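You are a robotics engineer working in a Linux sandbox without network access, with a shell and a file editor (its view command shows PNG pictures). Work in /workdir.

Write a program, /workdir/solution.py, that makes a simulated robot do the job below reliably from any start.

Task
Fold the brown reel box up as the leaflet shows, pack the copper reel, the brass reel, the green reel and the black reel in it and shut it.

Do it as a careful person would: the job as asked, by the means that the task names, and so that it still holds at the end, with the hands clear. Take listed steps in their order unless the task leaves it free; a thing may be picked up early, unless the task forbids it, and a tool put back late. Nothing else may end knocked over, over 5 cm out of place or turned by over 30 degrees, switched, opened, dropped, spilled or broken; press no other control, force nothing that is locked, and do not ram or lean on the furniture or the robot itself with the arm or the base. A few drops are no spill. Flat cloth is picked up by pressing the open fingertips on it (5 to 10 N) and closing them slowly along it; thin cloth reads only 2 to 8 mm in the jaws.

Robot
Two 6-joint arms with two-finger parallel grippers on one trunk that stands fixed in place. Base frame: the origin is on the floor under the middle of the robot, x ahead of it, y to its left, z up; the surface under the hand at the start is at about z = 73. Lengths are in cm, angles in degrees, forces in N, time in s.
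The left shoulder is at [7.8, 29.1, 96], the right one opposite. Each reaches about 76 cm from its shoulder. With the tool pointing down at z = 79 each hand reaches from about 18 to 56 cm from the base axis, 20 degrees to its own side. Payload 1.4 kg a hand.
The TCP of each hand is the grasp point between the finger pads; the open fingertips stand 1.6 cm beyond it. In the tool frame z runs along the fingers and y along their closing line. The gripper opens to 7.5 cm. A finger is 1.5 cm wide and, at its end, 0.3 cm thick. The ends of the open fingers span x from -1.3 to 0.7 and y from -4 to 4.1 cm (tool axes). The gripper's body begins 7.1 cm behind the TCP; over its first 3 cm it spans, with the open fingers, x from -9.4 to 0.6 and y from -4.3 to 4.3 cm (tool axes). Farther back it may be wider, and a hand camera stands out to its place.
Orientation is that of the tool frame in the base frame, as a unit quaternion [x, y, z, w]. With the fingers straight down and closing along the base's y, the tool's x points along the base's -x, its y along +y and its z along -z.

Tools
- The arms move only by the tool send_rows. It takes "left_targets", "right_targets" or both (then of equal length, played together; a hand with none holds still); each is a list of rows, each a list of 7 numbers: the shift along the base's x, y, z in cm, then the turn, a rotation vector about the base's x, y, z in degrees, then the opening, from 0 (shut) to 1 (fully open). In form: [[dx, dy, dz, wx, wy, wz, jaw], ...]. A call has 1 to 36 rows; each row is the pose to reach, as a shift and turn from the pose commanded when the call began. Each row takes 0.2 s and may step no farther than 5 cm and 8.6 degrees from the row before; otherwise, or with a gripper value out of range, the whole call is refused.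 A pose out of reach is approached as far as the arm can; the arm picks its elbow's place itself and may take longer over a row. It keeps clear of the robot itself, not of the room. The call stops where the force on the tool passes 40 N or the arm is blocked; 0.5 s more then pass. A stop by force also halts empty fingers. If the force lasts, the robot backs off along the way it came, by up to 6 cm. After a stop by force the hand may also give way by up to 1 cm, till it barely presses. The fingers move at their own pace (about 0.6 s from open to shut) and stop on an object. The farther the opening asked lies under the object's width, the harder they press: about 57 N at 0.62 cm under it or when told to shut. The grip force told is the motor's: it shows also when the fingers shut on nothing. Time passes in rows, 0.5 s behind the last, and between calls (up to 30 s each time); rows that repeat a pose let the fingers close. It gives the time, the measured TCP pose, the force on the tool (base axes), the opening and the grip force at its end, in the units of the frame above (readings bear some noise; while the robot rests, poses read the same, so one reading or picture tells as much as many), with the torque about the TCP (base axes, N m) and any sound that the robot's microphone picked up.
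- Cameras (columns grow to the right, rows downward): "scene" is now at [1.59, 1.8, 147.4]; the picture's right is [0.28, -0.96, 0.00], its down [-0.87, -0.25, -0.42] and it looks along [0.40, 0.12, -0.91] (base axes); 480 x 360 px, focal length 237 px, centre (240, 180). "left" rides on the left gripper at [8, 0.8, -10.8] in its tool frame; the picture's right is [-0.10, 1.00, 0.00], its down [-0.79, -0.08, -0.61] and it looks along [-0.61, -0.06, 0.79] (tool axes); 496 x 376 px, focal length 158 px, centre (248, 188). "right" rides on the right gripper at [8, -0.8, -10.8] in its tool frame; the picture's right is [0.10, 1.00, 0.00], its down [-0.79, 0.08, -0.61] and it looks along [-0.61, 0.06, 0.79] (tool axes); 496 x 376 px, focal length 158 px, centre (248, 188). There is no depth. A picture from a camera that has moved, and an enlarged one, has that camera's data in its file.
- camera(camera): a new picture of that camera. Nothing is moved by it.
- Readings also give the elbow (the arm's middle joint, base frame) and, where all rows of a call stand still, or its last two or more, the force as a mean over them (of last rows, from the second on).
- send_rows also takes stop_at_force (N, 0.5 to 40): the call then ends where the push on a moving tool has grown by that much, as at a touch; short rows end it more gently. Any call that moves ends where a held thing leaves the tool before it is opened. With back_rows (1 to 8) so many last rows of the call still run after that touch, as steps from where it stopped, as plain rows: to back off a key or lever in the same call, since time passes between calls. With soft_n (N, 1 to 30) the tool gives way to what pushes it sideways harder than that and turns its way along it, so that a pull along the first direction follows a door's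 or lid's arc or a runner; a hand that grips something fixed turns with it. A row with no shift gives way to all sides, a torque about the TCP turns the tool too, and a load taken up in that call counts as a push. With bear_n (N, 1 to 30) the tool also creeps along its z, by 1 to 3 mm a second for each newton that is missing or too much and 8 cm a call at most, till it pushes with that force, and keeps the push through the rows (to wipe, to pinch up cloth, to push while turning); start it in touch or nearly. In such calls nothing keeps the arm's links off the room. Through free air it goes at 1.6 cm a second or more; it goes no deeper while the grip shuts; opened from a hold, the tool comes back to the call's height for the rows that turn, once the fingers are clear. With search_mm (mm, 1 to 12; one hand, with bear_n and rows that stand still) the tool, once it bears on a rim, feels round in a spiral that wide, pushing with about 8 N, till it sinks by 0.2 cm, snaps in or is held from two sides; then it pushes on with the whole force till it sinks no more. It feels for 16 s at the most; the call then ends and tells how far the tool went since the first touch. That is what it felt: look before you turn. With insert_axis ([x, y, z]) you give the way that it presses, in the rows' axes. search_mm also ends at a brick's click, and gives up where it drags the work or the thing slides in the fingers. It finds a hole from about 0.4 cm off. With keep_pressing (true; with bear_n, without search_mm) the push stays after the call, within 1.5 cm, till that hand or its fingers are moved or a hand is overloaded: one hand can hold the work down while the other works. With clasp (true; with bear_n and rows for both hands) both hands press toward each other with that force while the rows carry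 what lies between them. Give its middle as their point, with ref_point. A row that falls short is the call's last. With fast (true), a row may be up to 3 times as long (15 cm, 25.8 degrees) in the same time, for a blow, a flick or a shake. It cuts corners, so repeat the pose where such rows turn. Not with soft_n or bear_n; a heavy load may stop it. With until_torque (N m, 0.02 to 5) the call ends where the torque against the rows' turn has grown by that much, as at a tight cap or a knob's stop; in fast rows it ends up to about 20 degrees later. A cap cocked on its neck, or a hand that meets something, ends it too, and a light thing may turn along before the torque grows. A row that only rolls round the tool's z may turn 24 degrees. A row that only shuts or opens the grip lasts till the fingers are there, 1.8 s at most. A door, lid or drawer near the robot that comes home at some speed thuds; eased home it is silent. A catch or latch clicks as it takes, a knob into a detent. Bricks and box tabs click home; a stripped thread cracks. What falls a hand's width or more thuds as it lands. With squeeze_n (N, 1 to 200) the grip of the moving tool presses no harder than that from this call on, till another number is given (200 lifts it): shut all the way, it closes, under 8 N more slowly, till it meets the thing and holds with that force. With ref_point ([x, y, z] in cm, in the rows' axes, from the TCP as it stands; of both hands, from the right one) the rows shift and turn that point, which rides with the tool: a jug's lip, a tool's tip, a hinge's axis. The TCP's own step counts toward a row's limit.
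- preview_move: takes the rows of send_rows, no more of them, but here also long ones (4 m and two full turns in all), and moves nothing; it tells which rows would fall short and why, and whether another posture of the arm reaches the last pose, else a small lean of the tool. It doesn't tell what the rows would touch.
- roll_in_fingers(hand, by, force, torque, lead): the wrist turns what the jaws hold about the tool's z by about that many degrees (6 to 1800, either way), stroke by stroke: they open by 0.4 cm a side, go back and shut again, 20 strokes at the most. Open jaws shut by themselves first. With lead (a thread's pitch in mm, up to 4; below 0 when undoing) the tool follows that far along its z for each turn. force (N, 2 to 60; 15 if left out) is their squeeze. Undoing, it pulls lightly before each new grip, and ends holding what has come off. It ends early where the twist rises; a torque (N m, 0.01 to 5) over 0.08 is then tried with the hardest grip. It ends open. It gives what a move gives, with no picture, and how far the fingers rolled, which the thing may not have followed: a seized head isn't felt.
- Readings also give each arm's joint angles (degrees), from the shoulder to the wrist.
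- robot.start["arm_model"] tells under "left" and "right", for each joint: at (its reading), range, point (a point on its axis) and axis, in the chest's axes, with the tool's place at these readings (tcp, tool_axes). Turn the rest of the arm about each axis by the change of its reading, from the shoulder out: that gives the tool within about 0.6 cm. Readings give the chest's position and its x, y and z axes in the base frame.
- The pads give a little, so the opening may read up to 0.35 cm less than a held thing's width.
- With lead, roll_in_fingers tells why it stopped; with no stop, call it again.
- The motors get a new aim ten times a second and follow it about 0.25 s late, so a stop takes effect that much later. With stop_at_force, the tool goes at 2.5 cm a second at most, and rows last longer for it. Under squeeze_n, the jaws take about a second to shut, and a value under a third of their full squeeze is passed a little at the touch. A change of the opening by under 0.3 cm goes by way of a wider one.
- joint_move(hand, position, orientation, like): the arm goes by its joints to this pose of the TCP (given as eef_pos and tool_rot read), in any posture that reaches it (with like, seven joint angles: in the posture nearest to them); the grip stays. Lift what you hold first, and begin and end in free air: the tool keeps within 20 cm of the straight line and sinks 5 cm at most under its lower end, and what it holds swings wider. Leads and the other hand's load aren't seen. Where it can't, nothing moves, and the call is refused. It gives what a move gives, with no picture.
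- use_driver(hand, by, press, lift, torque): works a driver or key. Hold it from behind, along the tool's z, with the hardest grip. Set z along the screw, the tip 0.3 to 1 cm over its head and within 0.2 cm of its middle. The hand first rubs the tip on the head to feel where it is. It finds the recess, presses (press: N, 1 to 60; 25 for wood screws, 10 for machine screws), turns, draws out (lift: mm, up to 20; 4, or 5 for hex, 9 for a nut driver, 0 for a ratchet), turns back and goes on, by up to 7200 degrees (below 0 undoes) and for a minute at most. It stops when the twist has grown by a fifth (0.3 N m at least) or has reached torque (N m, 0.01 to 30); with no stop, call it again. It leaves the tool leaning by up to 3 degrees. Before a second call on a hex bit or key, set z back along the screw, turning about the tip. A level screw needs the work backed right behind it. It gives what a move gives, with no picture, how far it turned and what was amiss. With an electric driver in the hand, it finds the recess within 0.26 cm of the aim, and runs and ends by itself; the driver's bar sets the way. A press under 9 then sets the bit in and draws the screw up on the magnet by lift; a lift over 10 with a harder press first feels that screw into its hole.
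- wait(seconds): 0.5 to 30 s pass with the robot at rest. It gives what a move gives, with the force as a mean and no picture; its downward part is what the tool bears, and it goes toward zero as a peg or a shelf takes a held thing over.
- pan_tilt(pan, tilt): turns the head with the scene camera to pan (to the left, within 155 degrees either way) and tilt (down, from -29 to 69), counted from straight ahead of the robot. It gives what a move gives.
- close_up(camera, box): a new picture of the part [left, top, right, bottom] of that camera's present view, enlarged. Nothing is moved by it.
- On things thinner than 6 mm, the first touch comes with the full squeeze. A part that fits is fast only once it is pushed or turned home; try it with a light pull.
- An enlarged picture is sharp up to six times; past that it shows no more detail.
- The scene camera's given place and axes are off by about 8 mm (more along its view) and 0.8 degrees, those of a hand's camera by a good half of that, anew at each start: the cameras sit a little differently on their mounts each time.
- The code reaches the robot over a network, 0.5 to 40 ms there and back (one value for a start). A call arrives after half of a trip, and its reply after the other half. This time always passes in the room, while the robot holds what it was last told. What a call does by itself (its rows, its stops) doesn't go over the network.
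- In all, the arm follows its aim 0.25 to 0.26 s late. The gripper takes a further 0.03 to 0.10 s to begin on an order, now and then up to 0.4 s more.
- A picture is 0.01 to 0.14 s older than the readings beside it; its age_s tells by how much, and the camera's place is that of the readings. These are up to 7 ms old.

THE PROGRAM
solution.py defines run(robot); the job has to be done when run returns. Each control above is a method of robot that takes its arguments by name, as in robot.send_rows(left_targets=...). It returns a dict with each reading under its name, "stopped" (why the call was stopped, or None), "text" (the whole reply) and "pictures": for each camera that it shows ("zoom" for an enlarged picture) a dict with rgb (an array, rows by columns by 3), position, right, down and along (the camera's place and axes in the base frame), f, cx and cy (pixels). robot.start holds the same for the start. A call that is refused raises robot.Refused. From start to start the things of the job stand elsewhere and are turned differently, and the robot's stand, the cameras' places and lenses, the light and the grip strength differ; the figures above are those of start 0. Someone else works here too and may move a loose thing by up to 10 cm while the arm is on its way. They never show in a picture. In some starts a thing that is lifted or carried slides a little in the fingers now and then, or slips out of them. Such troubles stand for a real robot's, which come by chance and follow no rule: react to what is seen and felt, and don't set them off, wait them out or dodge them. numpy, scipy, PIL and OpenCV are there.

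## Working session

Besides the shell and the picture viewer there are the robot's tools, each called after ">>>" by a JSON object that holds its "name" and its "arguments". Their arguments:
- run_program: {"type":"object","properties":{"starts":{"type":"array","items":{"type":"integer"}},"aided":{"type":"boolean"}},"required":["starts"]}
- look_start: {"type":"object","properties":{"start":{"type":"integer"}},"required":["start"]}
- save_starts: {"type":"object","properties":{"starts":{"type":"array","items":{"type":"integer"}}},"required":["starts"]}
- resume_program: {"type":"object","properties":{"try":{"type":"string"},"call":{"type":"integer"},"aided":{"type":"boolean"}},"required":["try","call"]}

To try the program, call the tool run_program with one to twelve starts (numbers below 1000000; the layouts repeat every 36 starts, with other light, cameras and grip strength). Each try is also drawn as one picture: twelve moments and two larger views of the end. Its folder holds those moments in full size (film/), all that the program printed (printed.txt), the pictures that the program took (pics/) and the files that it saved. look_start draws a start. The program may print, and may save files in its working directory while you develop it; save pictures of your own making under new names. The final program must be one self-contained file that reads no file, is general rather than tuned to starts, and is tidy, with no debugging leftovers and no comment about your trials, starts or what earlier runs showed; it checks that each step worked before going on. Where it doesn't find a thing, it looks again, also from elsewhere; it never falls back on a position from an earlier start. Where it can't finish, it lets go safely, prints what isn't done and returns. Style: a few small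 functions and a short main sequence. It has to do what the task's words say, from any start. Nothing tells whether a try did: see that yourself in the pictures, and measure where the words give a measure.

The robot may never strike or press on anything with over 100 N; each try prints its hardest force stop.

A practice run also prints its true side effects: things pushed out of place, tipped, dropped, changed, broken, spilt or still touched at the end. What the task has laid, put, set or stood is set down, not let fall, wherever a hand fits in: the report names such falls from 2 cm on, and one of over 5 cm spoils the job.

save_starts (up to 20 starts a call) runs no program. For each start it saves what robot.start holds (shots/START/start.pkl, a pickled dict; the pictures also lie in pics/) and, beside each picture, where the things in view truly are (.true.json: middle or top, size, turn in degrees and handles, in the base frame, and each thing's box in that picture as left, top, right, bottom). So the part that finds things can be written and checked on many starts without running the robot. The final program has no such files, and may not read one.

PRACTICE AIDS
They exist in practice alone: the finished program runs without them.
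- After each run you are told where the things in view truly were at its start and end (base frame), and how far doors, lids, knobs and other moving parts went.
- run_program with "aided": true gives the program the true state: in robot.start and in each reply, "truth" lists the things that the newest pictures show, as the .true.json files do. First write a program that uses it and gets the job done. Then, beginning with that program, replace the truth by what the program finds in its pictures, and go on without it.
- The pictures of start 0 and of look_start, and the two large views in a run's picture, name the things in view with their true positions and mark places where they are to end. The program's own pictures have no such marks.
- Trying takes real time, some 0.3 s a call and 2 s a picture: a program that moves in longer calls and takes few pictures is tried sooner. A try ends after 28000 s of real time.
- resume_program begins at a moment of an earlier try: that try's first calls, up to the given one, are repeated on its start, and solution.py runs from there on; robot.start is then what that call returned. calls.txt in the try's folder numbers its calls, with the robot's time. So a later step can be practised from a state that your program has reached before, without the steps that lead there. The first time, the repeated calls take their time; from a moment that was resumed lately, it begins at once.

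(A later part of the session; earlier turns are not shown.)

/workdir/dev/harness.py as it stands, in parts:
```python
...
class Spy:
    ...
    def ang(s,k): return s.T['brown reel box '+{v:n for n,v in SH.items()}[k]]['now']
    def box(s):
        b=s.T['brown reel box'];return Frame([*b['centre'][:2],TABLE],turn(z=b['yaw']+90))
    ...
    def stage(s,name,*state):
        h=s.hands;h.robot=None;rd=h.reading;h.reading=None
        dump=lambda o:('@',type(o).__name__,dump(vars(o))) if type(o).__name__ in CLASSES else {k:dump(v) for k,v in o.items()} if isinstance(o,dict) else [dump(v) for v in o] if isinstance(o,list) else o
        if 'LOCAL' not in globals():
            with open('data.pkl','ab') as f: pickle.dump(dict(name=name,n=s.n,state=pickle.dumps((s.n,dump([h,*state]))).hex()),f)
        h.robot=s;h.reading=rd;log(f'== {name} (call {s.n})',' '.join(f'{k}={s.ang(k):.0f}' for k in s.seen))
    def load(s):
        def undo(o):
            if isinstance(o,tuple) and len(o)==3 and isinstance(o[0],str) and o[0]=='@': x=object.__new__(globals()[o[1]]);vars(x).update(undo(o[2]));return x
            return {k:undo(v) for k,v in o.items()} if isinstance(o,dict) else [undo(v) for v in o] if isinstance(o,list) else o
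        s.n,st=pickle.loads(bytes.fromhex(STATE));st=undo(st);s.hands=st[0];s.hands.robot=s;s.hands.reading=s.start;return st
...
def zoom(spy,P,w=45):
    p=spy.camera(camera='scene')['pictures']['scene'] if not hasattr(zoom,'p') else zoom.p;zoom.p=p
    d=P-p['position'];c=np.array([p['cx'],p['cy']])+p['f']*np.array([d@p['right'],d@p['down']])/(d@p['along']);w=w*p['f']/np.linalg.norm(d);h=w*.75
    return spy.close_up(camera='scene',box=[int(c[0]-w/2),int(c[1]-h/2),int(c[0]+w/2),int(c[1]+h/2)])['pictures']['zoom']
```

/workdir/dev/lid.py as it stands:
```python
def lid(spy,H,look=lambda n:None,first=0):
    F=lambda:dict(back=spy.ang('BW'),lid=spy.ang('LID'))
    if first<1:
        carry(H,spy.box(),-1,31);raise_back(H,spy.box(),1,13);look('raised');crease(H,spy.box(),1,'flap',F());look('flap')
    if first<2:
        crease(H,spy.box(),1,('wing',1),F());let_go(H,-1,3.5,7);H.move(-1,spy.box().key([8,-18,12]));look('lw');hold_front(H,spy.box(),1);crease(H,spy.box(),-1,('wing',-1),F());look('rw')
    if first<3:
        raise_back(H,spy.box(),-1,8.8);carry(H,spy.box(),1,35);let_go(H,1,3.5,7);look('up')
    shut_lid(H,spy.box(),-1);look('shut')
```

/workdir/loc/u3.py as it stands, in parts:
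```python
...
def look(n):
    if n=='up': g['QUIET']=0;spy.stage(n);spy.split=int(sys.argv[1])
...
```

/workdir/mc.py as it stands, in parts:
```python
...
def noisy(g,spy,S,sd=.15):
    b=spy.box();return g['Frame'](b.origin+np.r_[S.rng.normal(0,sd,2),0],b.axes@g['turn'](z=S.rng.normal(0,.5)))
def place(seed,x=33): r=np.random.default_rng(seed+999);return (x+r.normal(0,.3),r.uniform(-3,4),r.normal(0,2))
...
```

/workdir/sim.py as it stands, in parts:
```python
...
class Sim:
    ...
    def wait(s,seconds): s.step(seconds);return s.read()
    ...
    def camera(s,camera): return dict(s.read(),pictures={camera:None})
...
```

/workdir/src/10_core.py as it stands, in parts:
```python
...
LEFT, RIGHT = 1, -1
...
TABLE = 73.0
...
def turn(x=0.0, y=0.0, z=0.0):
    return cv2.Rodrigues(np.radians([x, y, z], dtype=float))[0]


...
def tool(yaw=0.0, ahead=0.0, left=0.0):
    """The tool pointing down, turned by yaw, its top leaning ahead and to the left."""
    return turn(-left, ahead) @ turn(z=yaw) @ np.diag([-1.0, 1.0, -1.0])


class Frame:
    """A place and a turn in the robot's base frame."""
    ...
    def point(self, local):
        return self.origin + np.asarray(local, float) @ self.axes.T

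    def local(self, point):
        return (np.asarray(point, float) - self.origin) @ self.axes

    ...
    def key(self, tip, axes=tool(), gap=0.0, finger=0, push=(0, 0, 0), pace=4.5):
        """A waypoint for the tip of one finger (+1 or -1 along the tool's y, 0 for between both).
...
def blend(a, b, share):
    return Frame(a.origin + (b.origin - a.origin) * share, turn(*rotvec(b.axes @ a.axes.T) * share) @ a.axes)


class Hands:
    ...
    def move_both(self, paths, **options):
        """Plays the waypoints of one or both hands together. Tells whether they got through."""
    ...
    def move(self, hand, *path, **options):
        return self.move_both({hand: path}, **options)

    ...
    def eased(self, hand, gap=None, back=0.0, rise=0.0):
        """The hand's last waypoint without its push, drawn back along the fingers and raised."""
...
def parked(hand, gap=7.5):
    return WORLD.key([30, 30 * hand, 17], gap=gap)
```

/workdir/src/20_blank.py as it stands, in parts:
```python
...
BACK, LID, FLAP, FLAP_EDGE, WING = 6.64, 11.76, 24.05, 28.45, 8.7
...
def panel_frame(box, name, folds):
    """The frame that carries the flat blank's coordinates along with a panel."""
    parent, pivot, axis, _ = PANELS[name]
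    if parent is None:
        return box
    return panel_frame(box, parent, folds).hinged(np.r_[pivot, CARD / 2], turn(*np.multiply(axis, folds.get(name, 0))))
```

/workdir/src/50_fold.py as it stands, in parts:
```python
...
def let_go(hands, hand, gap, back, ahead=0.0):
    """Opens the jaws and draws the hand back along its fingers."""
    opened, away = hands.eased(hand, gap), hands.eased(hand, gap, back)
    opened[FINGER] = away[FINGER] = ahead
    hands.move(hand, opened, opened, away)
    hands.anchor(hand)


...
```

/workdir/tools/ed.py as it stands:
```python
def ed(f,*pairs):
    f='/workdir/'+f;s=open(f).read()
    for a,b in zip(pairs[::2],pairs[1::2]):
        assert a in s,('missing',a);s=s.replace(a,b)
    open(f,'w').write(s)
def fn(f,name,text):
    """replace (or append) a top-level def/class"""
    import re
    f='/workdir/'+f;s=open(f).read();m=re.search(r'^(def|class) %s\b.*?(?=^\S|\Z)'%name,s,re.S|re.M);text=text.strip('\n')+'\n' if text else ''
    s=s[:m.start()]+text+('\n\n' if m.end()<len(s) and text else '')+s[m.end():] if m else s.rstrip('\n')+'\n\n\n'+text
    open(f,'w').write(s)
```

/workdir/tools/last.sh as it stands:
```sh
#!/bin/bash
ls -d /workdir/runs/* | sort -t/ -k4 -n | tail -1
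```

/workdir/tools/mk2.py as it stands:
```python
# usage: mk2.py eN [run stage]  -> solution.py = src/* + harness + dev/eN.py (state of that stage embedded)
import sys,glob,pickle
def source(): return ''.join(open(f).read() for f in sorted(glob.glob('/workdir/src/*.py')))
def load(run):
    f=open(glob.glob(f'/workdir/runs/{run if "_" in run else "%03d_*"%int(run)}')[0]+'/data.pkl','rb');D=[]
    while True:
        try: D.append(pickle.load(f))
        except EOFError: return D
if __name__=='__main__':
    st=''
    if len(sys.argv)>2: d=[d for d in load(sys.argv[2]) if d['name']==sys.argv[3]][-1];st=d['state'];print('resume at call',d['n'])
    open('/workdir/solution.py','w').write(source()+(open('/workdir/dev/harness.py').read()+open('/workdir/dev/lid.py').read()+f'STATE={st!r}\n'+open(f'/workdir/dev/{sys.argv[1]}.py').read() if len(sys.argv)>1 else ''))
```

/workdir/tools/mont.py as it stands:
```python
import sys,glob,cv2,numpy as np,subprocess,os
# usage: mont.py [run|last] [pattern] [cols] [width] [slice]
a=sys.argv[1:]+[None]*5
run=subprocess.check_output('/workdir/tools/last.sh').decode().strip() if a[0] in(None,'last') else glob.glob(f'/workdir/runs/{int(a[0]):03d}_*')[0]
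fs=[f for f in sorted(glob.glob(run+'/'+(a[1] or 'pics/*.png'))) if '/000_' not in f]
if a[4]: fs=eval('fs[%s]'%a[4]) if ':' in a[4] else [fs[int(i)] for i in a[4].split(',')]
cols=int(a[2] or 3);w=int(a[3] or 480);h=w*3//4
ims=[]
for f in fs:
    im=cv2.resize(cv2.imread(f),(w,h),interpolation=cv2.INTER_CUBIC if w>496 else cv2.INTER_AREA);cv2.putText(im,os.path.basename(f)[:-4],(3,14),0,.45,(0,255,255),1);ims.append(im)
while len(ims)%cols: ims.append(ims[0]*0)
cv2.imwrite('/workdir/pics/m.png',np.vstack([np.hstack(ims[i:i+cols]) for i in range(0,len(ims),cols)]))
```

View /workdir/pics/m.png

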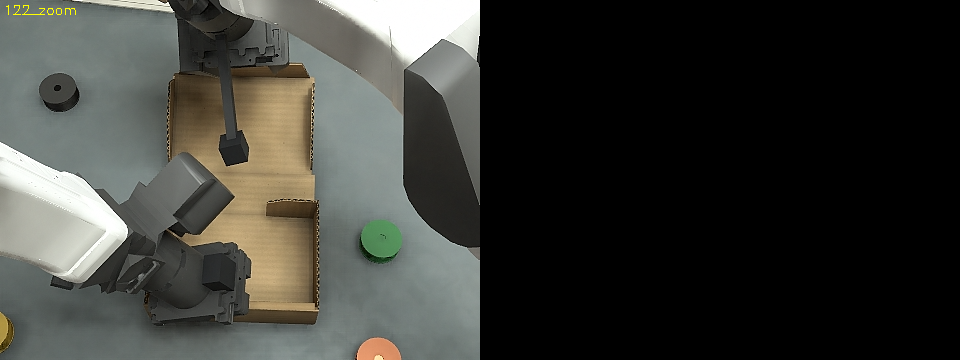

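```bash
cd /workdir && PYTHONPATH=tools python3 - <<'E'
from ed import *
fn('src/50_fold.py','shut_lid','''
def on_lid(box, angle, ahead=0.0, up=0.0, off=0.4, along=21.3, pace=1.3):
    """The right fingertips on the outside of the lid, which has come so far round from the table."""
    folds = {"back": min(angle - 10, 90), "lid": max(angle - 90, 10)}
    tip = box.local(panel_frame(box, "lid", folds).point([along, -1, -off]))
    return box.key(tip, turn(y=6) @ tool(90, 0, -48), push=(ahead, 0, up), pace=pace)


def before_front(box, u, height, ahead=0.0, pace=3.0):
    """The left fingertips at the outside of the front wall."""
    return box.key([u, 1.2, height], turn(y=-14) @ tool(-90, 0, 48), push=(ahead, 0, 0), pace=pace)


def lower_lid(hands, box):
    """The left hand stands against the front wall; the right one brings the lid over."""
    hands.move_both({LEFT: [before_front(box, -8.8, 8), before_front(box, -8.8, 3), before_front(box, -7.4, 3)],
                     RIGHT: [on_lid(box, 65, along=29, pace=4), on_lid(box, 45, along=26, pace=4), on_lid(box, 42, along=22.5, pace=3)]})
    hands.move(RIGHT, on_lid(box, 65, -1.5, pace=2), on_lid(box, 90, -2, 0, pace=2), on_lid(box, 115, -2, -1.5),
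               on_lid(box, 135, -1.5, -2.5), on_lid(box, 154, -0.5, -3))


def tuck_flap(hands, box):
    """The left fingertips push the flap behind the front wall while the lid goes down."""
    hands.move(LEFT, before_front(box, -8.2, 3.2), before_front(box, -8.2, 6.2), before_front(box, -5.6, 6.2, 2, 1))
    hands.move(RIGHT, on_lid(box, 169, 0, -6, pace=0.8))
    hands.move_both({LEFT: [before_front(box, -8, 6.3), before_front(box, -9, 7)], RIGHT: [on_lid(box, 173, 0, -6), on_lid(box, 180, 0, -11)]})
''')
E
cat > loc/m3.py <<'E'
import sys;sys.path.insert(0,'/workdir');from mc import *
TRAY=dict(LS=83,RS=83,LF=78,RF=77,LB=88,RB=88,FW=90,WT=90,IW=90)
def shut(g,seed):
    r=np.random.default_rng(seed);p=place(seed,33)
    S=Sim(p,seed,1,dict(TRAY,BW=43+r.normal(0,2),LID=11+r.normal(0,2),FL=r.uniform(76,95),LW=r.uniform(92,98),RW=r.uniform(92,98)));spy,H=g['wire'](S)
    b=noisy(g,spy,S);g['lower_lid'](H,b);a=spy.ang('LID');y=g['heading'](spy.box())-p[2]
    g['tuck_flap'](H,b);return '%.0f/%.0f>%.0f,%.0f/%.0f'%(a,y,spy.ang('LID'),spy.ang('FL'),g['heading'](spy.box())-p[2])
if __name__=='__main__': mc(shut,eval(sys.argv[1]) if len(sys.argv)>1 else [()])
E
cat loc/one.py; time python3 loc/m3.py; python3 loc/one.py m3 shut 0 4 'lower|tuck' | cut -c1-220
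```

```text
# usage: one.py module trial seed [split] [regex]
import sys,re;sys.path[:0]=['/workdir','/workdir/loc'];from mc import *
m=__import__(sys.argv[1]);g=program();w=g['wire'];keep=[]
def wire(S): spy,H=w(S);spy.split=int((sys.argv+[0])[4]);keep.append(S);return spy,H
g['wire']=wire;pat=(sys.argv+['',''])[5];g['log']=lambda *t:re.search(pat,t[0]) and print(' '.join(t)[:230].replace('IW:r_tipn=57','').replace('FW:r_tipp=57',''))
print(getattr(m,sys.argv[2])(g,int(sys.argv[3])))
if len(sys.argv)>6: keep[0].sheet(pat,**eval('dict(%s)'%sys.argv[6]))
[] 59/-5>92,87/-9!cam 45/-1>62,76/-6!stop!ik!cam!l_body,plate0.5 58/-2>92,93/-6!cam 49/-2>92,93/-11!stop!ik!cam!l_body,plate0.9 58/-1>92,96/-6!cam!l_body,plate0.9 58/-4>93,88/-7!cam 44/-6>85,38/-16!cam!l_body,plate0.6 45/-2>92,93/-16!stop!ik!cam 49/-3>92,87/-9!cam!l_body,plate0.8 11/3>11,88/3!stop!ik
#1 lower_lid.4 t=2 box(33.3,-1.8,0.0;-4/0) RS=88 LS=88 RF=89 LF=89 RB=88 LB=88 FW=90 WT=90 IW=90 BW=40 LID=10 FL=77 RW=97 LW=92 |l F7 w6.00 |r F8 w6.00 
#2 lower_lid.8 t=3 |l F7 w4.00 |r F8 w4.00 
#3 lower_lid.12 t=4 |l F4 w2.00 |r F10 w2.00 
#4 lower_lid.16 t=5 |l F6 w-0.05 |r F12 w-0.05 
#5 lower_lid.20 t=6 |l F7 w-0.05 |r F12 w-0.05  GAP1.1,l_body,plate
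#6 lower_lid.24 t=7 box(33.0,-1.7,0.0;-5/0) BW=38 |l e-0.4,0.1,-0.2 F8 w-0.05 |r e0.8,-0.1,0.5 F13 w-0.05 FL:r_finp=2 FW:l_finp=2
#7 lower_lid.4 t=8 BW=55 LID=18 |r F11 w-0.05 FW:l_finp=3 FL:r_finp=3
#8 lower_lid.8 t=9 BW=76 LID=22 |r F9 w-0.05 FW:l_finp=3 FL:r_finp=3 LID:r_finp=3
#9 lower_lid.12 t=11 box(32.9,-1.9,0.0;-6/0) RB=90 LB=90 BW=90 LID=27 |r F9 w-0.05 FW:l_finp=3 LID:r_finp=2 LID:r_tipp=2
#10 lower_lid.16 t=12 box(32.9,-1.7,0.0;-7/0) LID=43 |r F9 w-0.05 FW:l_finp=2 LID:r_tipp=8 FL:l_body=4
#11 lower_lid.20 t=13 box(33.1,-1.2,0.0;-10/0) BW=85 LID=56 FL=73 |r e2.0,0.7,1.6 F10 w-0.05 LID:r_tipp=9 FL:l_body=4
#12 tuck_flap.4 t=14 box(32.9,-1.8,0.0;-11/0) BW=90 LID=59 FL=89 |l F8 w-0.05 LID:r_tipp=6 FL:l_body=2 FL:l_finp=2
#13 tuck_flap.8 t=14 FL=96 |l e-0.5,0.2,-0.3 F9 w-0.05 LID:r_tipp=5 FL:l_finp=2 WT:l_tipn=2
#14 tuck_flap.4 t=16 box(33.2,-2.5,0.0;-14/0) BW=89 LID=83 FL=94 |r e0.8,-0.3,-0.3 F9 w-0.05 WT:l_tipn=7 LID:r_tipp=12 FL:l_finp=2 FL:l_tipp=6 FL:IW=2
#15 tuck_flap.4 t=16 box(32.6,-3.3,0.0;-14/0) BW=90 LID=92 FL=87 |l F8 w-0.05 |r e0.2,-1.0,-0.3 F21 w-0.05 FL:IW=2 BW:LB=2 LID:r_tipp=4 FL:l_tipp=2 LID:r_tipn=25 B:FL=16
56/-6>92,87/-10
real	0m6.606s
user	0m10.281s
sys	0m0.235s
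```

View /workdir/pics/m.png

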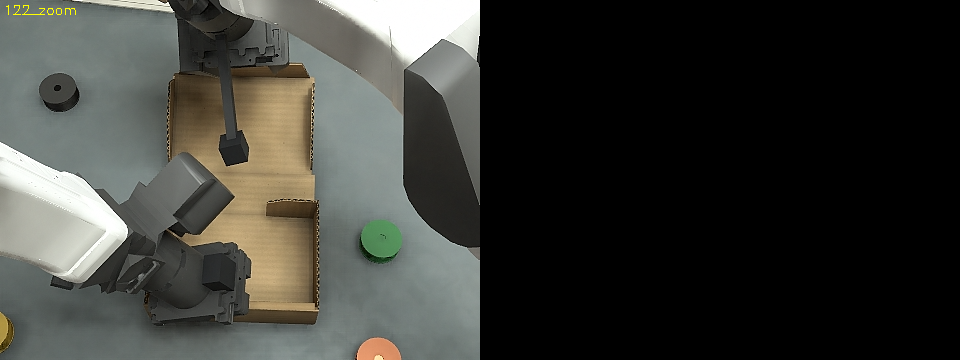

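```bash
cd /workdir && PYTHONPATH=tools python3 - <<'E'
from ed import *
ed('src/50_fold.py','turn(y=6) @ tool(90, 0, -48)','turn(y=min(angle / 6 - 20, 6)) @ tool(90, 0, -48)','turn(y=-14) @','turn(y=-20) @',
'on_lid(box, 65, along=29, pace=4), on_lid(box, 45, along=26, pace=4), on_lid(box, 42, along=22.5, pace=3)','box.key([17, -13, 13], tool(90, -10, -48)), on_lid(box, 42, along=27, pace=4), on_lid(box, 39, along=23, pace=3)')
ed('loc/m3.py','place(seed,33)','place(seed,35.5)')
E
python3 loc/m3.py "[(),[('turn(y=-20)','turn(y=-24)')],[('[u, 1.2, height]','[u, 0, height]')],[('[along, -1,','[along, 0,')]]"; python3 loc/one.py m3 shut 1 3 'lower|tuck' "views=[(100,15)],span=34,at=(4,0,9),cols=6,W=260"| cut -c1-220|tail -12
```

```text
[] 54/-10>87,17/-12!cam 53/-14>86,30/-15!cam 60/-5>92,93/-7!cam 59/-6>92,93/-8!cam 61/-4>92,96/-6!cam 61/-4>93,88/-6!cam 48/-12>85,37/-19!cam 51/-6>92,93/-9!cam 51/1>92,87/-1!cam 51/-5>92,89/-7!cam
['turn(y=-24)'] 54/-10>87,17/-11!cam 54/-13>86,30/-14!cam!l_body,plate0.8 60/-4>92,93/-6!cam 60/-4>92,93/-6!cam 61/-3>92,96/-5!cam 62/-2>93,88/-4!cam 50/-10>85,36/-18!cam!l_body,plate1.0 52/-5>92,93/-7!cam 53/1>86,32/-2!cam 52/-5>92,89/-7!cam!l_body,plate1.0
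['[u, 0, height]'] 54/-10>87,17/-12!cam 51/-13>86,31/-14!cam!l_tipp,r_tipp1.0 57/-6>92,93/-8!cam 53/-5>92,93/-7!cam!l_tipp,r_tipp1.0 59/-4>92,96/-6!cam 58/-4>93,88/-5!cam 46/-10>85,37/-18!cam 50/-5>92,93/-8!cam 50/1>85,34/-8!cam 50/-4>92,90/-6!cam!l_tipp,r_tipp1.0
['[along, 0,'] 54/-9>87,16/-11!cam 52/-13>86,31/-14!cam 59/6>92,93/-0!cam 60/-6>92,93/-7!cam 61/-4>92,96/-6!cam 62/-4>93,88/-5!cam 47/-10>85,36/-17!cam 51/-7>92,93/-9!cam 51/24>88,-1/13!cam 51/-6>92,90/-8!cam
#8 lower_lid.3 t=8 box(34.5,1.9,0.0;-2/0) BW=51 LID=18 FL=83 |r F11 w-0.05 FL:r_body=3 FL:r_finp=2
#9 lower_lid.6 t=9 BW=64 LID=22 FL=79 |r F10 w-0.05 FL:r_finp=3 LID:r_finp=2
#10 lower_lid.9 t=10 box(34.4,1.3,0.3;-6/2) BW=74 LID=25 |r F9 w-0.05 FW:l_tipp=2 LID:r_finp=2
#11 lower_lid.12 t=11 box(34.2,1.0,0.4;-8/3) BW=84 LID=27 |r F10 w-0.05 FW:l_tipp=2 LID:r_tipp=2
#12 lower_lid.15 t=12 box(34.0,0.7,0.1;-10/0) RB=90 LB=90 BW=90 LID=35 |r F10 w-0.05 LID:r_tipp=3
#13 lower_lid.18 t=13 LID=53 |r e0.6,0.8,1.0 F9 w-0.05 FW:l_tipp=2 LID:r_tipp=6 FL:l_body=2
#14 tuck_flap.3 t=14 LID=56 |l F6 w-0.05 LID:r_tipp=7 FL:l_body=2 FL:l_finp=2 WT:l_tipn=4
#15 tuck_flap.6 t=15 box(34.2,0.5,0.0;-12/0) BW=89 LID=58 FL=88 |l e-1.0,-0.2,-0.1 F15 w-0.05 WT:l_tipn=8 LID:r_tipp=9 FL:l_finp=3
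#16 tuck_flap.3 t=16 BW=82 LID=66 FL=80 |r F19 w-0.05 WT:l_tipn=13 LID:r_tipp=18 FL:l_tipp=7 FL:l_finp=3 LB:LW=4 RB:RW=3
#17 tuck_flap.6 t=17 |r e1.9,0.4,2.5 F23 w-0.05 WT:l_tipn=15 LID:r_tipp=21 FL:l_tipp=7 FL:l_finp=3 LB:LW=5 RB:RW=4
#18 tuck_flap.3 t=18 box(34.2,0.1,0.0;-12/0) RB=91 BW=90 LID=86 FL=30 |l F10 w-0.05 |r e0.3,0.5,0.6 F17 w-0.05 WT:l_tipn=12 BW:LB=4 BW:RB=4 LID:r_tipp=19 FL:l_tipp=8 LB:LW=6 RB:RW=5 FL:FW=9 FL:WT=9 LID:r_tipn=14
53/-14>86,30/-15
```

View /workdir/pics/m.png

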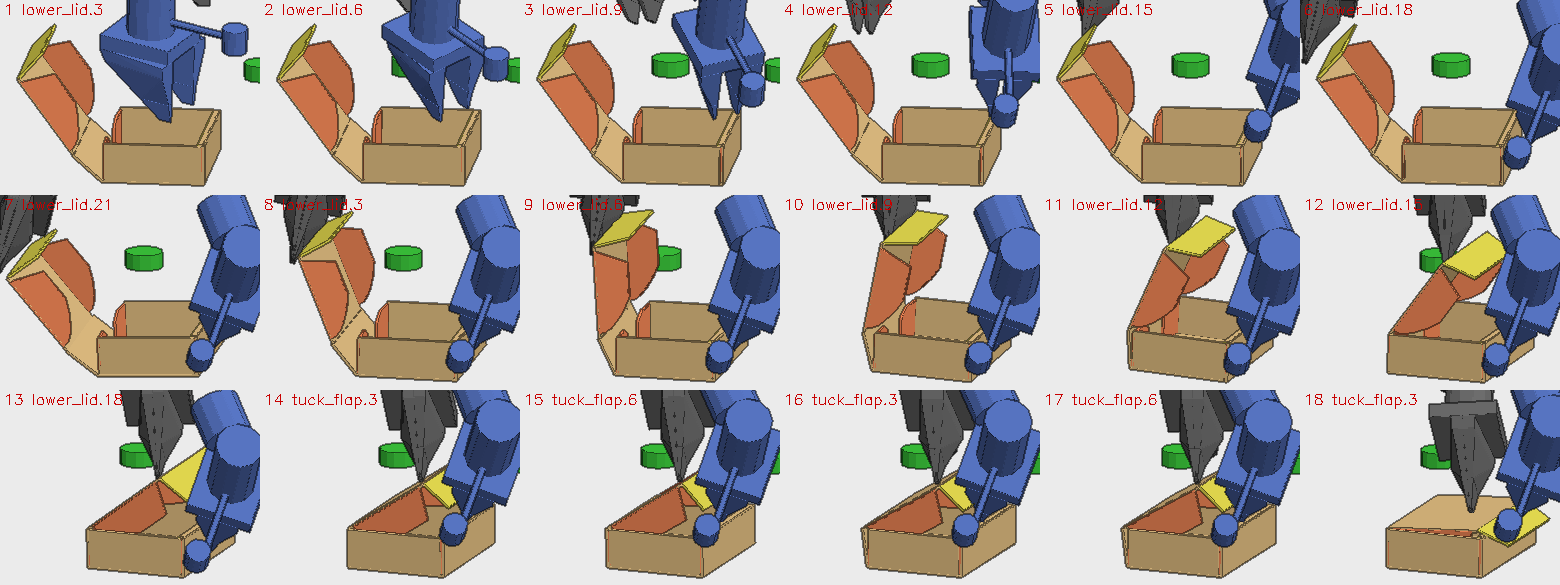

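```bash
cd /workdir && ls shots/0 shots/0/pics; python3 - <<'E'
import json,glob,numpy as np
from collections import defaultdict
D=defaultdict(dict)
for s in range(36):
    for f in glob.glob(f'shots/{s}/pics/*.true.json'):
        j=json.load(open(f));j=j if isinstance(j,list) else j.get('things',j)
        for t in j:
            if not t['name'].startswith('brown reel box '): D[t['name']][s]=t
for n,d in D.items():
    P=np.array([t.get('centre',t.get('top')) for t in d.values()]);print(n,len(d),P.min(0),P.max(0),list(d.values())[0].get('size'))
E
cat tools/overview.py tools/top.py
```

```text
shots/0:
pics
start.pkl

shots/0/pics:
000_left.json
000_left.png
000_left.true.json
000_right.json
000_right.png
000_right.true.json
000_scene.json
000_scene.png
000_scene.true.json
brown reel box 36 [ 28.3 -16.9  73.1] [46.5 13.1 73.1] [18.3, 13.3, 0.3]
copper reel 36 [ 19.8 -41.5  74. ] [ 62.3 -11.7  74. ] [4.8, 4.8, 2.0]
brass reel 36 [21.8 11.3 74. ] [66.3 33.5 74. ] [4.8, 4.8, 2.0]
green reel 35 [ 23.6 -37.4  74. ] [ 67.8 -12.1  74. ] [4.8, 4.8, 2.0]
black reel 36 [26.1  7.6 74. ] [69.5 31.9 74. ] [4.8, 4.8, 2.0]
slide block 9 [ 43.  -48.5  73.8] [ 58.  -28.5  73.8] [9.0, 4.4, 1.6]
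wire guide 5 [ 28.5 -78.   74.8] [ 43.5 -58.   74.8] [1.0, 1.6, 3.6]
clamp bar 5 [ 21.5 -77.   73.6] [ 36.5 -57.   73.6] [2.2, 5.0, 1.2]
steel thumb nut 3 [ 31.5 -85.5  73.7] [ 36.5 -65.5  73.7] [3.0, 3.0, 1.5]
axle pin 3 [ 37.  -84.5  76.3] [ 48.2 -64.5  76.3] [1.0, 1.0, 4.2]
pin rack 1 [ 47.  -84.5  74.3] [ 47.  -84.5  74.3] [4.8, 20.0, 2.6]
import json,pickle,numpy as np,cv2
rows=[]
for s in range(36):
    th={}
    for c in ['scene','left','right']:
        for t in json.load(open(f'shots/{s}/pics/000_{c}.true.json'))['things']:
            th[t['name']]=t
    d=pickle.load(open(f'shots/{s}/start.pkl','rb'))
    b=[t for n,t in th.items() if n.endswith('box')]
    print(s,[(t['name'],t['centre'],t['size'],t['yaw']) for t in b], d['head pan, tilt'], d['chest position'])
    print('    ',[(n.split()[0],t['centre'][:2],t['size'][::2]) for n,t in th.items() if 'box' not in n])
    rows.append(d['pictures']['scene']['rgb'])
for k in range(3):
    im=np.vstack([np.hstack(rows[k*12+i*4:k*12+i*4+4]) for i in range(3)])
    cv2.imwrite(f'pics/ov{k}.png',im[:,:,::-1])
import pickle,numpy as np,cv2,json,glob,sys
sys.path.insert(0,'/workdir/tools');from cal import O
S=3.2;X,Y=np.meshgrid(np.arange(90,5,-1/S),np.arange(45,-55,-1/S),indexing='ij');ims=[]
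for s in range(36):
    p=pickle.load(open(f'/workdir/shots/{s}/start.pkl','rb'))['pictures']['scene'];d=np.stack([X,Y,X*0+73],-1)-p['position'];z=d@p['along']
    im=cv2.remap(p['rgb'][...,::-1].copy(),(p['cx']+p['f']*(d@p['right'])/z-.5).astype('f4'),(p['cy']+p['f']*(d@p['down'])/z-.5).astype('f4'),cv2.INTER_CUBIC)
    for x in(20,60,70,80): cv2.line(im,(0,int((90-x)*S)),(400,int((90-x)*S)),(0,0,255) if x==70 else (255,120,0),1)
    cv2.putText(im,str(s),(3,16),0,.6,(0,255,255),2);ims.append(im)
cv2.imwrite('/workdir/pics/m.png',np.vstack([np.hstack(ims[i:i+6]) for i in range(0,36,6)]))
```

```bash
cd /workdir && python3 tools/top.py >/dev/null 2>&1
```

```text
(no output)
```

View /workdir/pics/m.png

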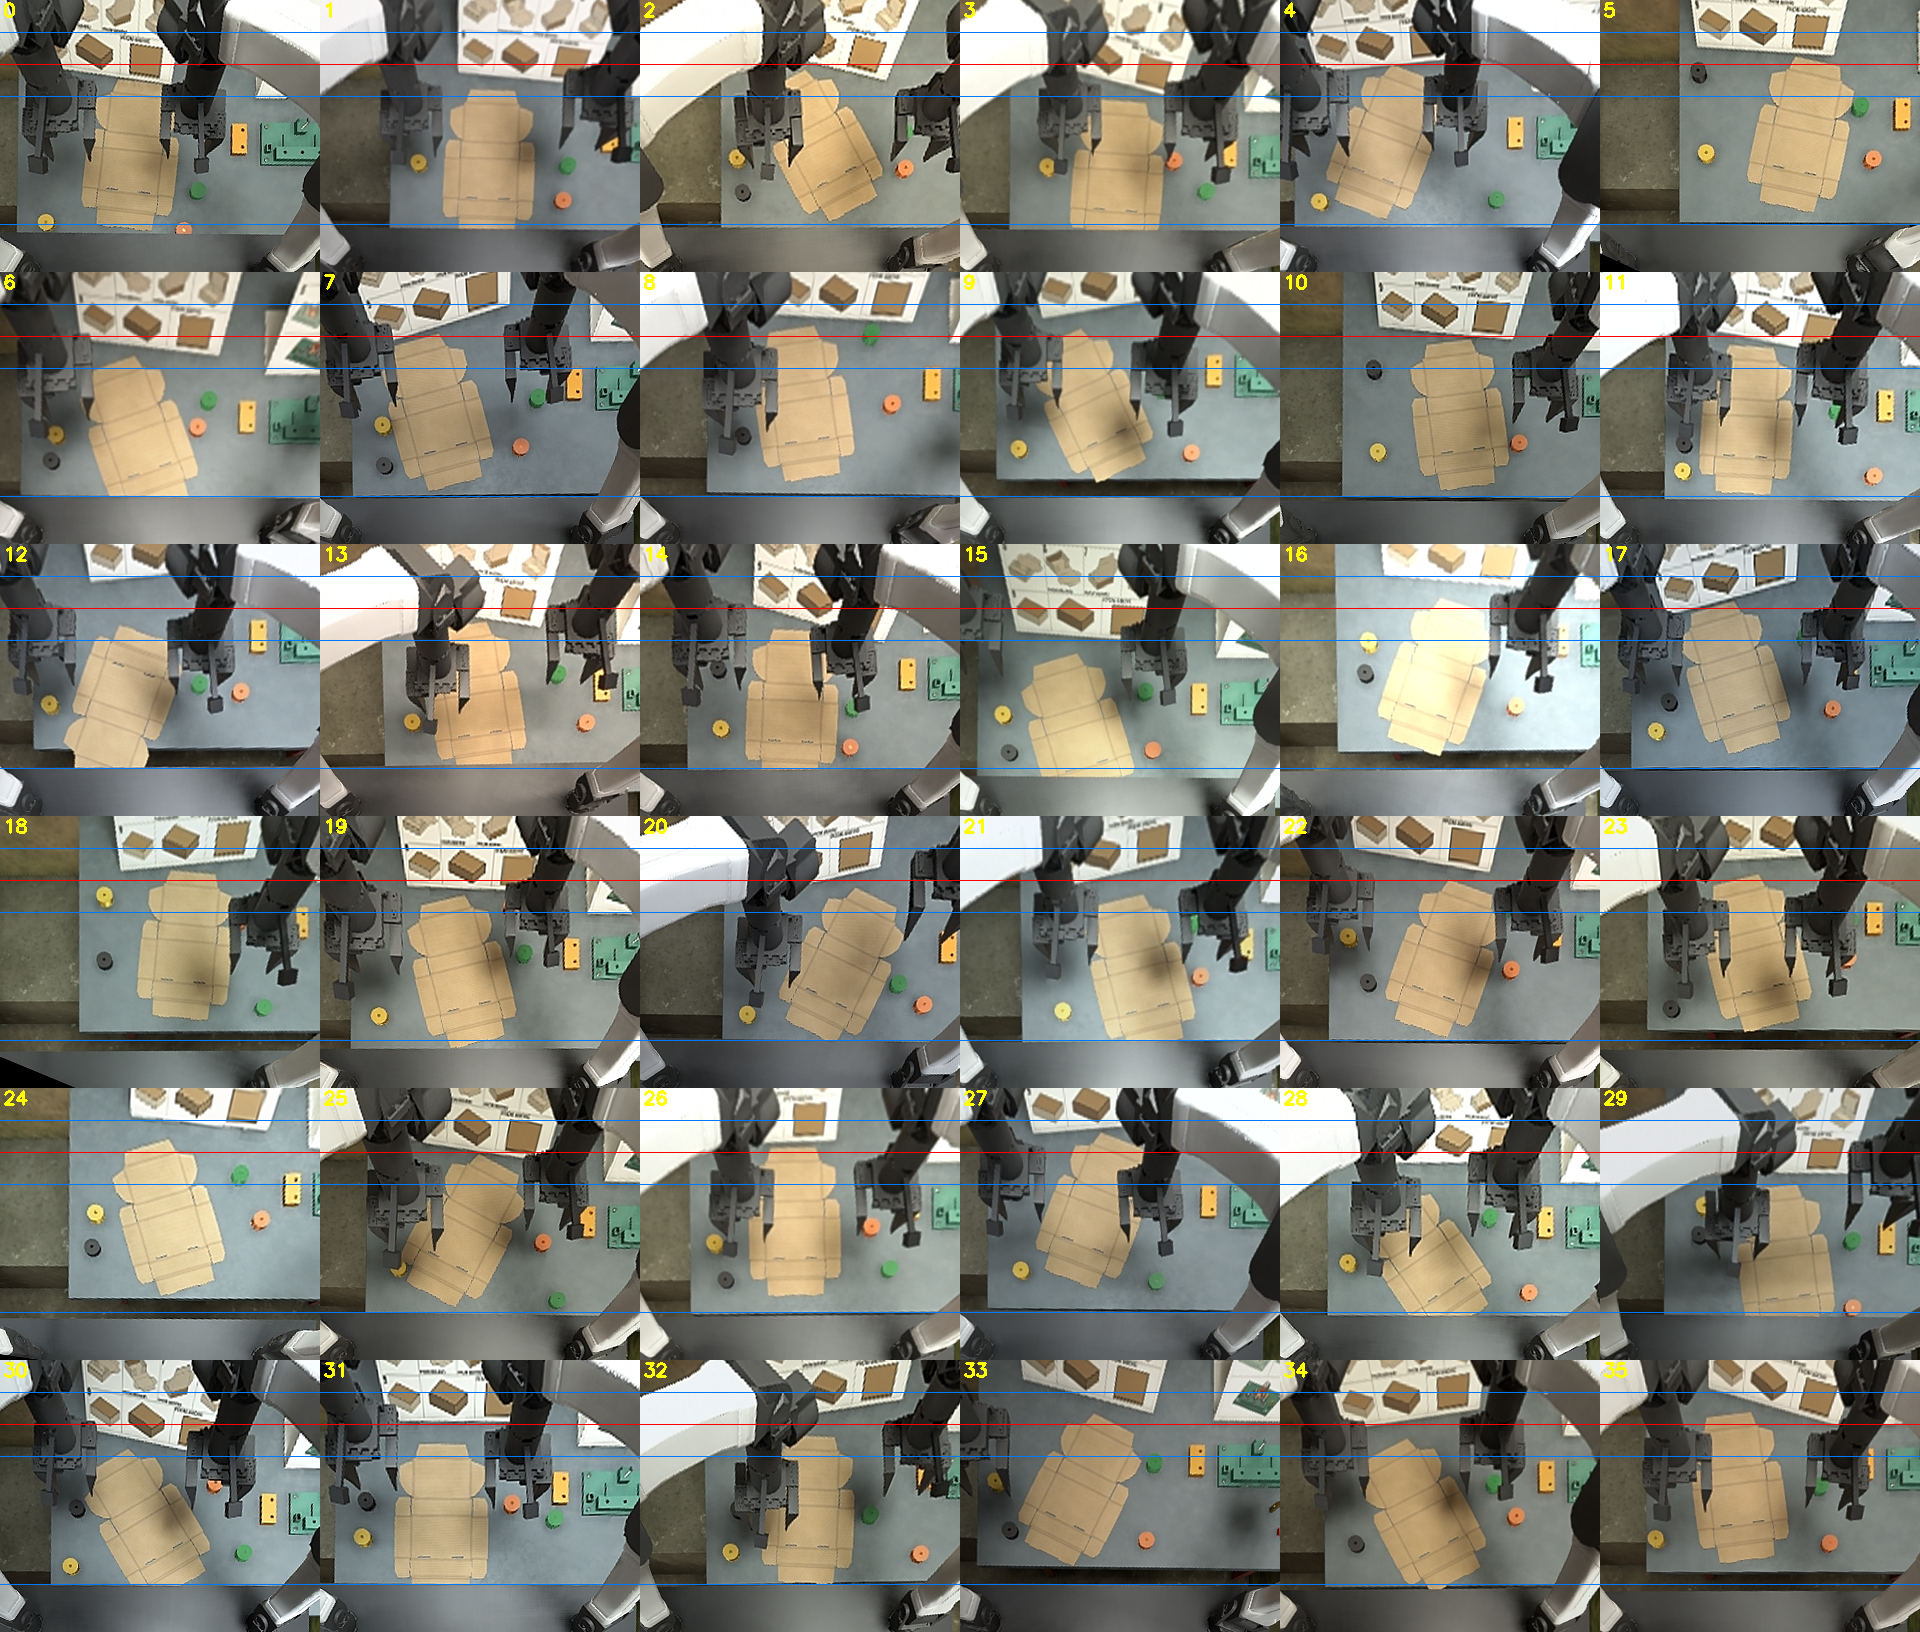

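```bash
cd /workdir
PYTHONPATH=tools python3 - <<'E'
from ed import *
f='src/50_fold.py'
fn(f,'on_lid','''
def on_lid(box, angle, ahead=0.0, up=0.0, along=21.0, pace=1.3):
    """The left fingertips on the outside of the lid, which has come so far round from the table."""
    folds = {"back": min(angle - 10, 90), "lid": max(angle - 90, 10)}
    tip = box.local(panel_frame(box, "lid", folds).point([along, 0, -0.3]))
    return box.key(tip, tool(-90, np.interp(angle, (50, 130), (50, 25))), push=(ahead, 0, up), pace=pace)
''')
fn(f,'before_front','''
def before_front(box, u, height, ahead=0.0, pace=3.0):
    """Both tips of the open right hand at the outside of the front wall."""
    return box.key([u - 0.65, 0, height], tool(180, -28), 7.4, push=(ahead, 0, 0), pace=pace)
''')
fn(f,'lower_lid','''
def turn_box(hands, box, goal):
    """The right hand takes the front wall and slides the box round to the goal."""
    def at(place, height=2.0, gap=0.0, down=0.0):
        return place.key([-6.3, 0, height], tool(-90), gap, push=(0, 0, -down))

    hands.move(RIGHT, at(box, 9, 4), at(box, gap=4), at(box, gap=2), *[at(box)] * 2)
    hands.move(RIGHT, *[at(blend(box, goal, share), down=2) for share in np.linspace(0, 1, 5)], at(goal))
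    let_go(hands, RIGHT, 3.5, 7)


def lower_lid(hands, box):
    """The right hand stands against the front wall; the left one brings the lid over."""
    hands.move_both({RIGHT: [before_front(box, -8.5, 9), before_front(box, -8.5, 3.5), before_front(box, -6.9, 3.5)],
                     LEFT: [on_lid(box, 45, along=30, pace=4), on_lid(box, 36, along=26, pace=4), on_lid(box, 36, pace=3)]})
    hands.move(LEFT, on_lid(box, 65, -1.5, 0.5, pace=2), on_lid(box, 90, -2, 0, pace=2), on_lid(box, 115, -2.3, -1.5),
               on_lid(box, 135, -2, -2.5), on_lid(box, 154, -1, -3))
''')
fn(f,'tuck_flap','''
def tuck_flap(hands, box):
    """The right fingertips push the flap behind the front wall while the lid goes down."""
    hands.move(RIGHT, before_front(box, -8.2, 3.7), before_front(box, -8.2, 6.4), before_front(box, -5.5, 6.4, 2, 1))
    hands.move(LEFT, on_lid(box, 169, 0, -6, pace=0.8))
    hands.move_both({RIGHT: [before_front(box, -8, 6.4), before_front(box, -10, 7)], LEFT: [on_lid(box, 173, 0, -6), on_lid(box, 180, 0, -12)]})
''')
ed('loc/m3.py','p=place(seed,35.5)','p=np.add(place(seed,36),[0,-2,90])')
E
python3 loc/m3.py; python3 loc/one.py m3 shut 1 3 'lower|tuck' "views=[(190,15)],span=34,at=(0,4,9),cols=6,W=260"| cut -c1-220|tail -8
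```

```text
[] 64/-0>88,11/-1 64/-0>87,18/-1 63/-0>92,96/-0 64/0>92,94/0 62/0>92,96/0 63/-1>92,91/-1 62/-0>86,27/-0!ik 63/-1>92,95/-0 63/-1>87,15/-1 61/-1>69,87/-0!stop
#11 lower_lid.15 t=11 BW=90 LID=44 |l F10 w-0.05 LID:l_tipn=3
#12 lower_lid.18 t=12 box(36.1,-0.9,0.1;93/0) LID=64 |l e-0.3,0.6,-0.5 F10 w-0.05 BW:LB=2 BW:RB=2 LID:l_tipn=3
#13 tuck_flap.3 t=13 box(36.2,-1.3,0.0;93/0) FL=82 |r F3 w7.40 LID:l_tipn=5 FL:r_tipp=2
#14 tuck_flap.6 t=14 LID=62 FL=102 |r e0.3,-0.5,-0.4 F7 w7.40 LID:l_tipn=7 FL:r_tipp=2 FL:r_tipn=2
#15 tuck_flap.3 t=15 LID=64 FL=100 |l F16 w-0.05 LID:l_tipn=14 FL:r_tipp=2 FL:r_tipn=6
#16 tuck_flap.6 t=16 |l e-0.1,1.0,1.6 F21 w-0.05 BW:LB=2 BW:RB=2 LID:l_tipp=3 LID:l_tipn=15 FL:r_tipp=2 FL:r_tipn=7
#17 tuck_flap.3 t=16 RB=93 LB=93 LID=87 FL=18 |l e-0.0,0.4,0.3 F18 w-0.05 |r F5 w7.40 BW:LB=3 BW:RB=2 LID:l_tipp=23 LID:l_tipn=11 FL:r_tipp=4 FL:r_tipn=5 FL:WT=12
64/-0>87,18/-1
```

```bash
cd /workdir && PYTHONPATH=tools python3 - <<'E'
from ed import *
f='src/50_fold.py'
fn(f,'tuck_flap','''
def tuck_flap(hands, box):
    """The right fingertips push the flap behind the front wall while the lid goes down."""
    hands.move(RIGHT, before_front(box, -8.8, 3.7), before_front(box, -8.8, 8), before_front(box, -5, 8, 2.5, 1))
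    hands.move_both({RIGHT: [before_front(box, -5.3, 6.5, 2.5), before_front(box, -8, 6.5), before_front(box, -10, 7)],
                     LEFT: [on_lid(box, 167, 0, -5, pace=0.6), on_lid(box, 172, 0, -6), on_lid(box, 180, 0, -12)]})
''')
E
python3 loc/m3.py "[(),[('-5, 8, 2.5','-4.6, 8, 3')],[('-5, 8, 2.5','-5.4, 8, 2')],[('154, -1','151, -1')],[('154, -1','157, -1')]]"; python3 loc/one.py m3 shut 9 3 'tuck' | cut -c1-220|tail -8;python3 loc/one.py m3 shut 6 0 'lower|tuck' | cut -c1-220|tail -8
```

```text
[] 64/-0>92,87/-0 64/-0>92,87/-0 63/-0>92,97/-0 64/0>92,94/0 62/0>92,96/-0 63/-1>92,92/-1 62/-0>92,89/1!ik 63/-1>92,95/-0 63/-1>92,87/-1!ik 61/-1>92,91/-1
['-4.6, 8, 3'] 64/-0>92,87/-0 64/-0>92,87/-0 63/-0>93,97/-0 64/0>92,94/0 62/0>92,96/-0 63/-1>92,91/-1 62/-0>92,88/1!ik 63/-1>92,95/-0 63/-1>92,87/-1!ik 61/-1>92,91/-1
['-5.4, 8, 2'] 64/-0>69,99/-0 64/-0>92,87/-1 63/-0>92,96/-0 64/0>92,94/0 62/0>91,96/-0!stop 63/-1>92,92/-1 62/-0>92,89/1!ik 63/-1>92,95/-1 63/-1>92,87/-1!ik 61/-1>92,91/-1
['151, -1'] 61/-0>92,87/-0 61/-0>92,87/-0 60/-0>92,96/-0 61/0>92,94/0 59/0>91,96/0!stop 60/-1>92,92/-1 59/-1>92,88/1!ik 60/-1>92,95/-0 60/-1>92,87/-1!ik 58/-1>92,91/-1
['157, -1'] 67/-0>92,87/-0 67/-0>92,87/-0 66/-0>92,97/-0 68/0>92,94/0 65/0>92,96/-0 66/-1>92,91/-1 65/-1>92,88/1!ik 66/-1>92,95/-0 66/-1>92,87/-1!ik 64/-1>92,91/-1
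#13 tuck_flap.3 t=13 box(36.2,0.1,0.0;94/0) |r F3 w7.40 BW:LB=2 BW:RB=2 LID:l_tipn=3
#14 tuck_flap.6 t=14 FL=102 |r F8 w7.40 LID:l_tipn=4 FL:r_tipp=2
#15 tuck_flap.9 t=15 FL=115 |r F9 w7.40 LID:l_tipn=3 FL:r_tipp=2 FL:r_tipn=3
#16 tuck_flap.3 t=16 BW=89 LID=71 FL=112 |l F8 w-0.05 |r F3 w7.40 LID:l_tipn=4 FL:r_tipp=3 FL:r_tipn=3 LID:l_tipp=5
#17 tuck_flap.6 t=17 box(36.2,0.4,0.0;94/0) BW=90 LID=92 FL=90 |l e0.1,0.4,-0.8 F13 w-0.05 |r F6 w7.40 BW:LB=2 LID:l_tipp=14 FL:r_tipp=3 LID:RB=2 B:FL=7
62/-1>92,90/-1
#1 lower_lid t=4 box(35.9,2.0,0.0;89/0) RS=88 LS=88 RF=89 LF=89 RB=88 LB=88 FW=90 WT=90 IW=90 BW=43 LID=14 FL=83 RW=98 LW=94 |l F5 w-0.05 |r F9 w7.40 !!ik right [22, 31, 128, 9, 65, 116] 0.0 
#2 lower_lid t=8 box(36.0,2.1,0.4;88/3) RB=90 LB=90 BW=90 LID=62 |l e0.0,0.4,-0.0 F9 w-0.05 LID:l_tipn=3 BW:RB=2 BW:LB=2
#3 tuck_flap t=10 box(36.2,1.2,0.0;89/0) FL=110 |r e0.1,-0.4,-0.2 F10 w7.40 !!ik right [25, 24, 125, 18, 65, 118] 0.1 LID:l_tipn=6 FL:r_tipn=2 FL:r_tipp=3
#4 tuck_flap t=12 LID=92 FL=89 |l e0.3,0.3,-0.5 F14 w-0.05 |r F8 w7.40 !!ik right [25, 26, 126, 15, 65, 118] 0.1 LID:l_tipn=6 FL:r_tipp=3 LID:l_tipp=48 FL:r_tipn=2 FL:IW=3 B:FL=34
62/-0>92,89/1
```

```bash
cd /workdir && cat > dev/e3.py <<'E'
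def run(robot):
  try:
    spy=Spy(robot);H,=spy.load();spy.strict=1;look=lambda n:(zoom(spy,spy.box().point([2,0,3]),40),spy.stage(n));spy.camera(camera='scene')
    H.move_both({1:[parked(1)],-1:[spy.box().key([0,-12,14],tool(-30))]})
    turn_box(H,spy.box(),Frame([36,-2,TABLE],turn(z=98)));look('turned');b=spy.box()
    lower_lid(H,b);look('low');spy.split=4;tuck_flap(H,b);spy.split=0;look('down');H.wait(4)
    H.move(1,on_lid(b,180),on_lid(b,172),H.eased(1,back=14));look('shut');H.wait(4)
  except GiveUp: zoom(spy,spy.box().point([8,0,3]),58)
E
python3 tools/mk2.py e3 37 up
```

```text
resume at call 102
```

>>> {"name": "resume_program", "arguments": {"try": "037_start0", "call": 102, "aided": true}}

```text
start 0: the program ran to its end; ended at 260 s after 10 calls; force stops 1, the hardest at 52 N; side effects: none; picture: runs/041_start0/film.png
truly, at the start (base frame, cm): brown reel box middle [38.1, 4.8, 73.1], turned -96.0 degrees; copper reel middle [19.8, -11.7, 74.0], turned -4.0 degrees; brown reel box inside top [38.3, 4.8, 73.3], turned -96.0 degrees; brass reel middle [21.8, 30.1, 74.0], turned -62.0 degrees; green reel middle [32.0, -16.0, 74.0], turned -86.0 degrees; black reel middle [53.9, 26.8, 74.0], turned -71.0 degrees; brown reel box right side middle [36.9, -6.9, 73.1], turned to 0.0 degrees (shut 90.0, open 0.0); brown reel box right front ear middle [27.7, -5.9, 73.1], turned to -0.0 degrees (shut 90.0, open 0.0); brown reel box right back ear middle [46.0, -7.8, 73.1], turned to 0.0 degrees (shut 90.0, open 0.0); brown reel box front wall middle [28.9, 5.7, 73.1], turned to -0.0 degrees (shut 90.0, open 0.0); brown reel box left front ear middle [30.1, 17.4, 73.1], turned to -0.0 degrees (shut 90.0, open 0.0); brown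 reel box wall top middle [26.1, 6.0, 73.1], turned to -0.0 degrees (shut 90.0, open 0.0); brown reel box inner wall middle [23.2, 6.3, 73.1], turned to -0.0 degrees (shut 90.0, open 0.0); brown reel box left side middle [39.3, 16.4, 73.1], turned to 0.0 degrees (shut 90.0, open 0.0); brown reel box back wall middle [47.3, 3.8, 73.1], turned to -0.0 degrees (shut 90.0, open 0.0); brown reel box right lid wing middle [55.1, -7.7, 73.1], turned to 0.0 degrees (shut 90.0, open 0.0)
truly, at the end (base frame, cm): brown reel box middle [43.0, -5.7, 73.1], turned -76.0 degrees; copper reel middle [19.0, -12.8, 74.0], turned -4.0 degrees; brown reel box inside top [43.2, -5.7, 73.3], turned -76.0 degrees; brass reel middle [21.8, 30.1, 74.0], turned -62.0 degrees; green reel middle [33.2, -14.0, 74.0], turned -85.0 degrees; black reel middle [53.9, 26.8, 74.0], turned -71.0 degrees; brown reel box wall top middle [36.9, -7.2, 78.3], turned to 87.9 degrees (shut 90.0, open 0.0); brown reel box front wall middle [36.5, -7.3, 75.7], turned to 89.4 degrees (shut 90.0, open 0.0); brown reel box inner wall middle [37.2, -7.2, 75.8], turned to 91.3 degrees (shut 90.0, open 0.0); brown reel box left side middle [40.8, 3.2, 75.7], turned to 89.7 degrees (shut 90.0, open 0.0); brown reel box left back ear middle [47.6, 2.0, 75.7], turned to 89.1 degrees (shut 90.0, open 0.0); brown reel box right side middle [45.3, -14.6, 75.7], turned to 89.2 degrees (shut 90.0, open 0.0); brown reel box left lid wing middle [53.9, 6.0, 82.5], turned to 91.8 degrees (shut 90.0, open 0.0); brown reel box right back ear middle [50.7, -10.3, 75.7], turned to 88.9 degrees (shut 90.0, open 0.0); brown reel box back wall middle [51.4, -3.6, 74.8], turned to 39.8 degrees (shut 90.0, open 0.0); brown reel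 box lid middle [57.2, -2.1, 81.0], turned to 8.7 degrees (shut 90.0, open 0.0)
truly, parts that move: brown reel box right side turns from 90 (shut) to 0 (open) degrees: 0 at the start, 0 to 89.2 on the way, 89.2 at the end; brown reel box right front ear turns from 90 (shut) to 0 (open) degrees: -0 at the start, -0 to -0 on the way, -0 at the end; brown reel box right back ear turns from 90 (shut) to 0 (open) degrees: 0 at the start, 0 to 89.1 on the way, 88.9 at the end; brown reel box front wall turns from 90 (shut) to 0 (open) degrees: -0 at the start, -0 to 90.5 on the way, 89.4 at the end; brown reel box left front ear turns from 90 (shut) to 0 (open) degrees: -0 at the start, -0 to -0 on the way, -0 at the end; brown reel box wall top turns from 90 (shut) to 0 (open) degrees: -0 at the start, -0 to 87.9 on the way, 87.9 at the end; brown reel box inner wall turns from 90 (shut) to 0 (open) degrees: -0 at the start, -0 to 99.2 on the way, 91.3 at the end; brown reel box left side turns from 90 (shut) to 0 (open) degrees: 0 at the start, 0 to 89.7 on the way, 89.7 at the end
```

```bash
cd /workdir && cat $(tools/last.sh)/log.txt | cut -c1-200; python3 tools/mont.py last 'pics/*zoom*.png' 4 400 -4:
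```

```text
#104 run t=245 box(34.7,2.7,0.0;0/0) RS=89 LS=90 RB=89 LB=89 FW=90 WT=80 IW=99 BW=42 LID=10 FL=84 RW=93 |l F1 w7.48 |r F3 w0.00 
#105 turn_box t=248 box(35.5,4.1,0.1;-1/0) WT=88 IW=91 BW=40 LID=9 |r e0.4,1.2,3.2 F18 w0.00 !!ik right [51, 35, 110, 34, 90, 118] 1.7 
#106 turn_box t=252 box(42.2,-2.4,0.0;10/0) |r e-0.9,3.1,3.0 F12 w0.00 !!ik right [47, 35, 112, 34, 90, 118] 0.0 
#107 let_go t=254 box(43.0,-5.7,0.0;14/0) |r F1 w3.51 
== turned (call 110) RS=89 LS=90 RB=89 LB=89 FW=89 WT=88 IW=91 BW=40 LID=9 FL=84 RW=93
#111 lower_lid t=260 LW=92 |l e-17.6,17.2,-6.8 F2 w3.45 |r e-0.4,-0.7,5.5 F1 w5.60 >>stopped in row 21 (left hand): the force on the tool passed its limit at 52 N  !!ik left [24, 118, 17, 88, 62, -63]
```

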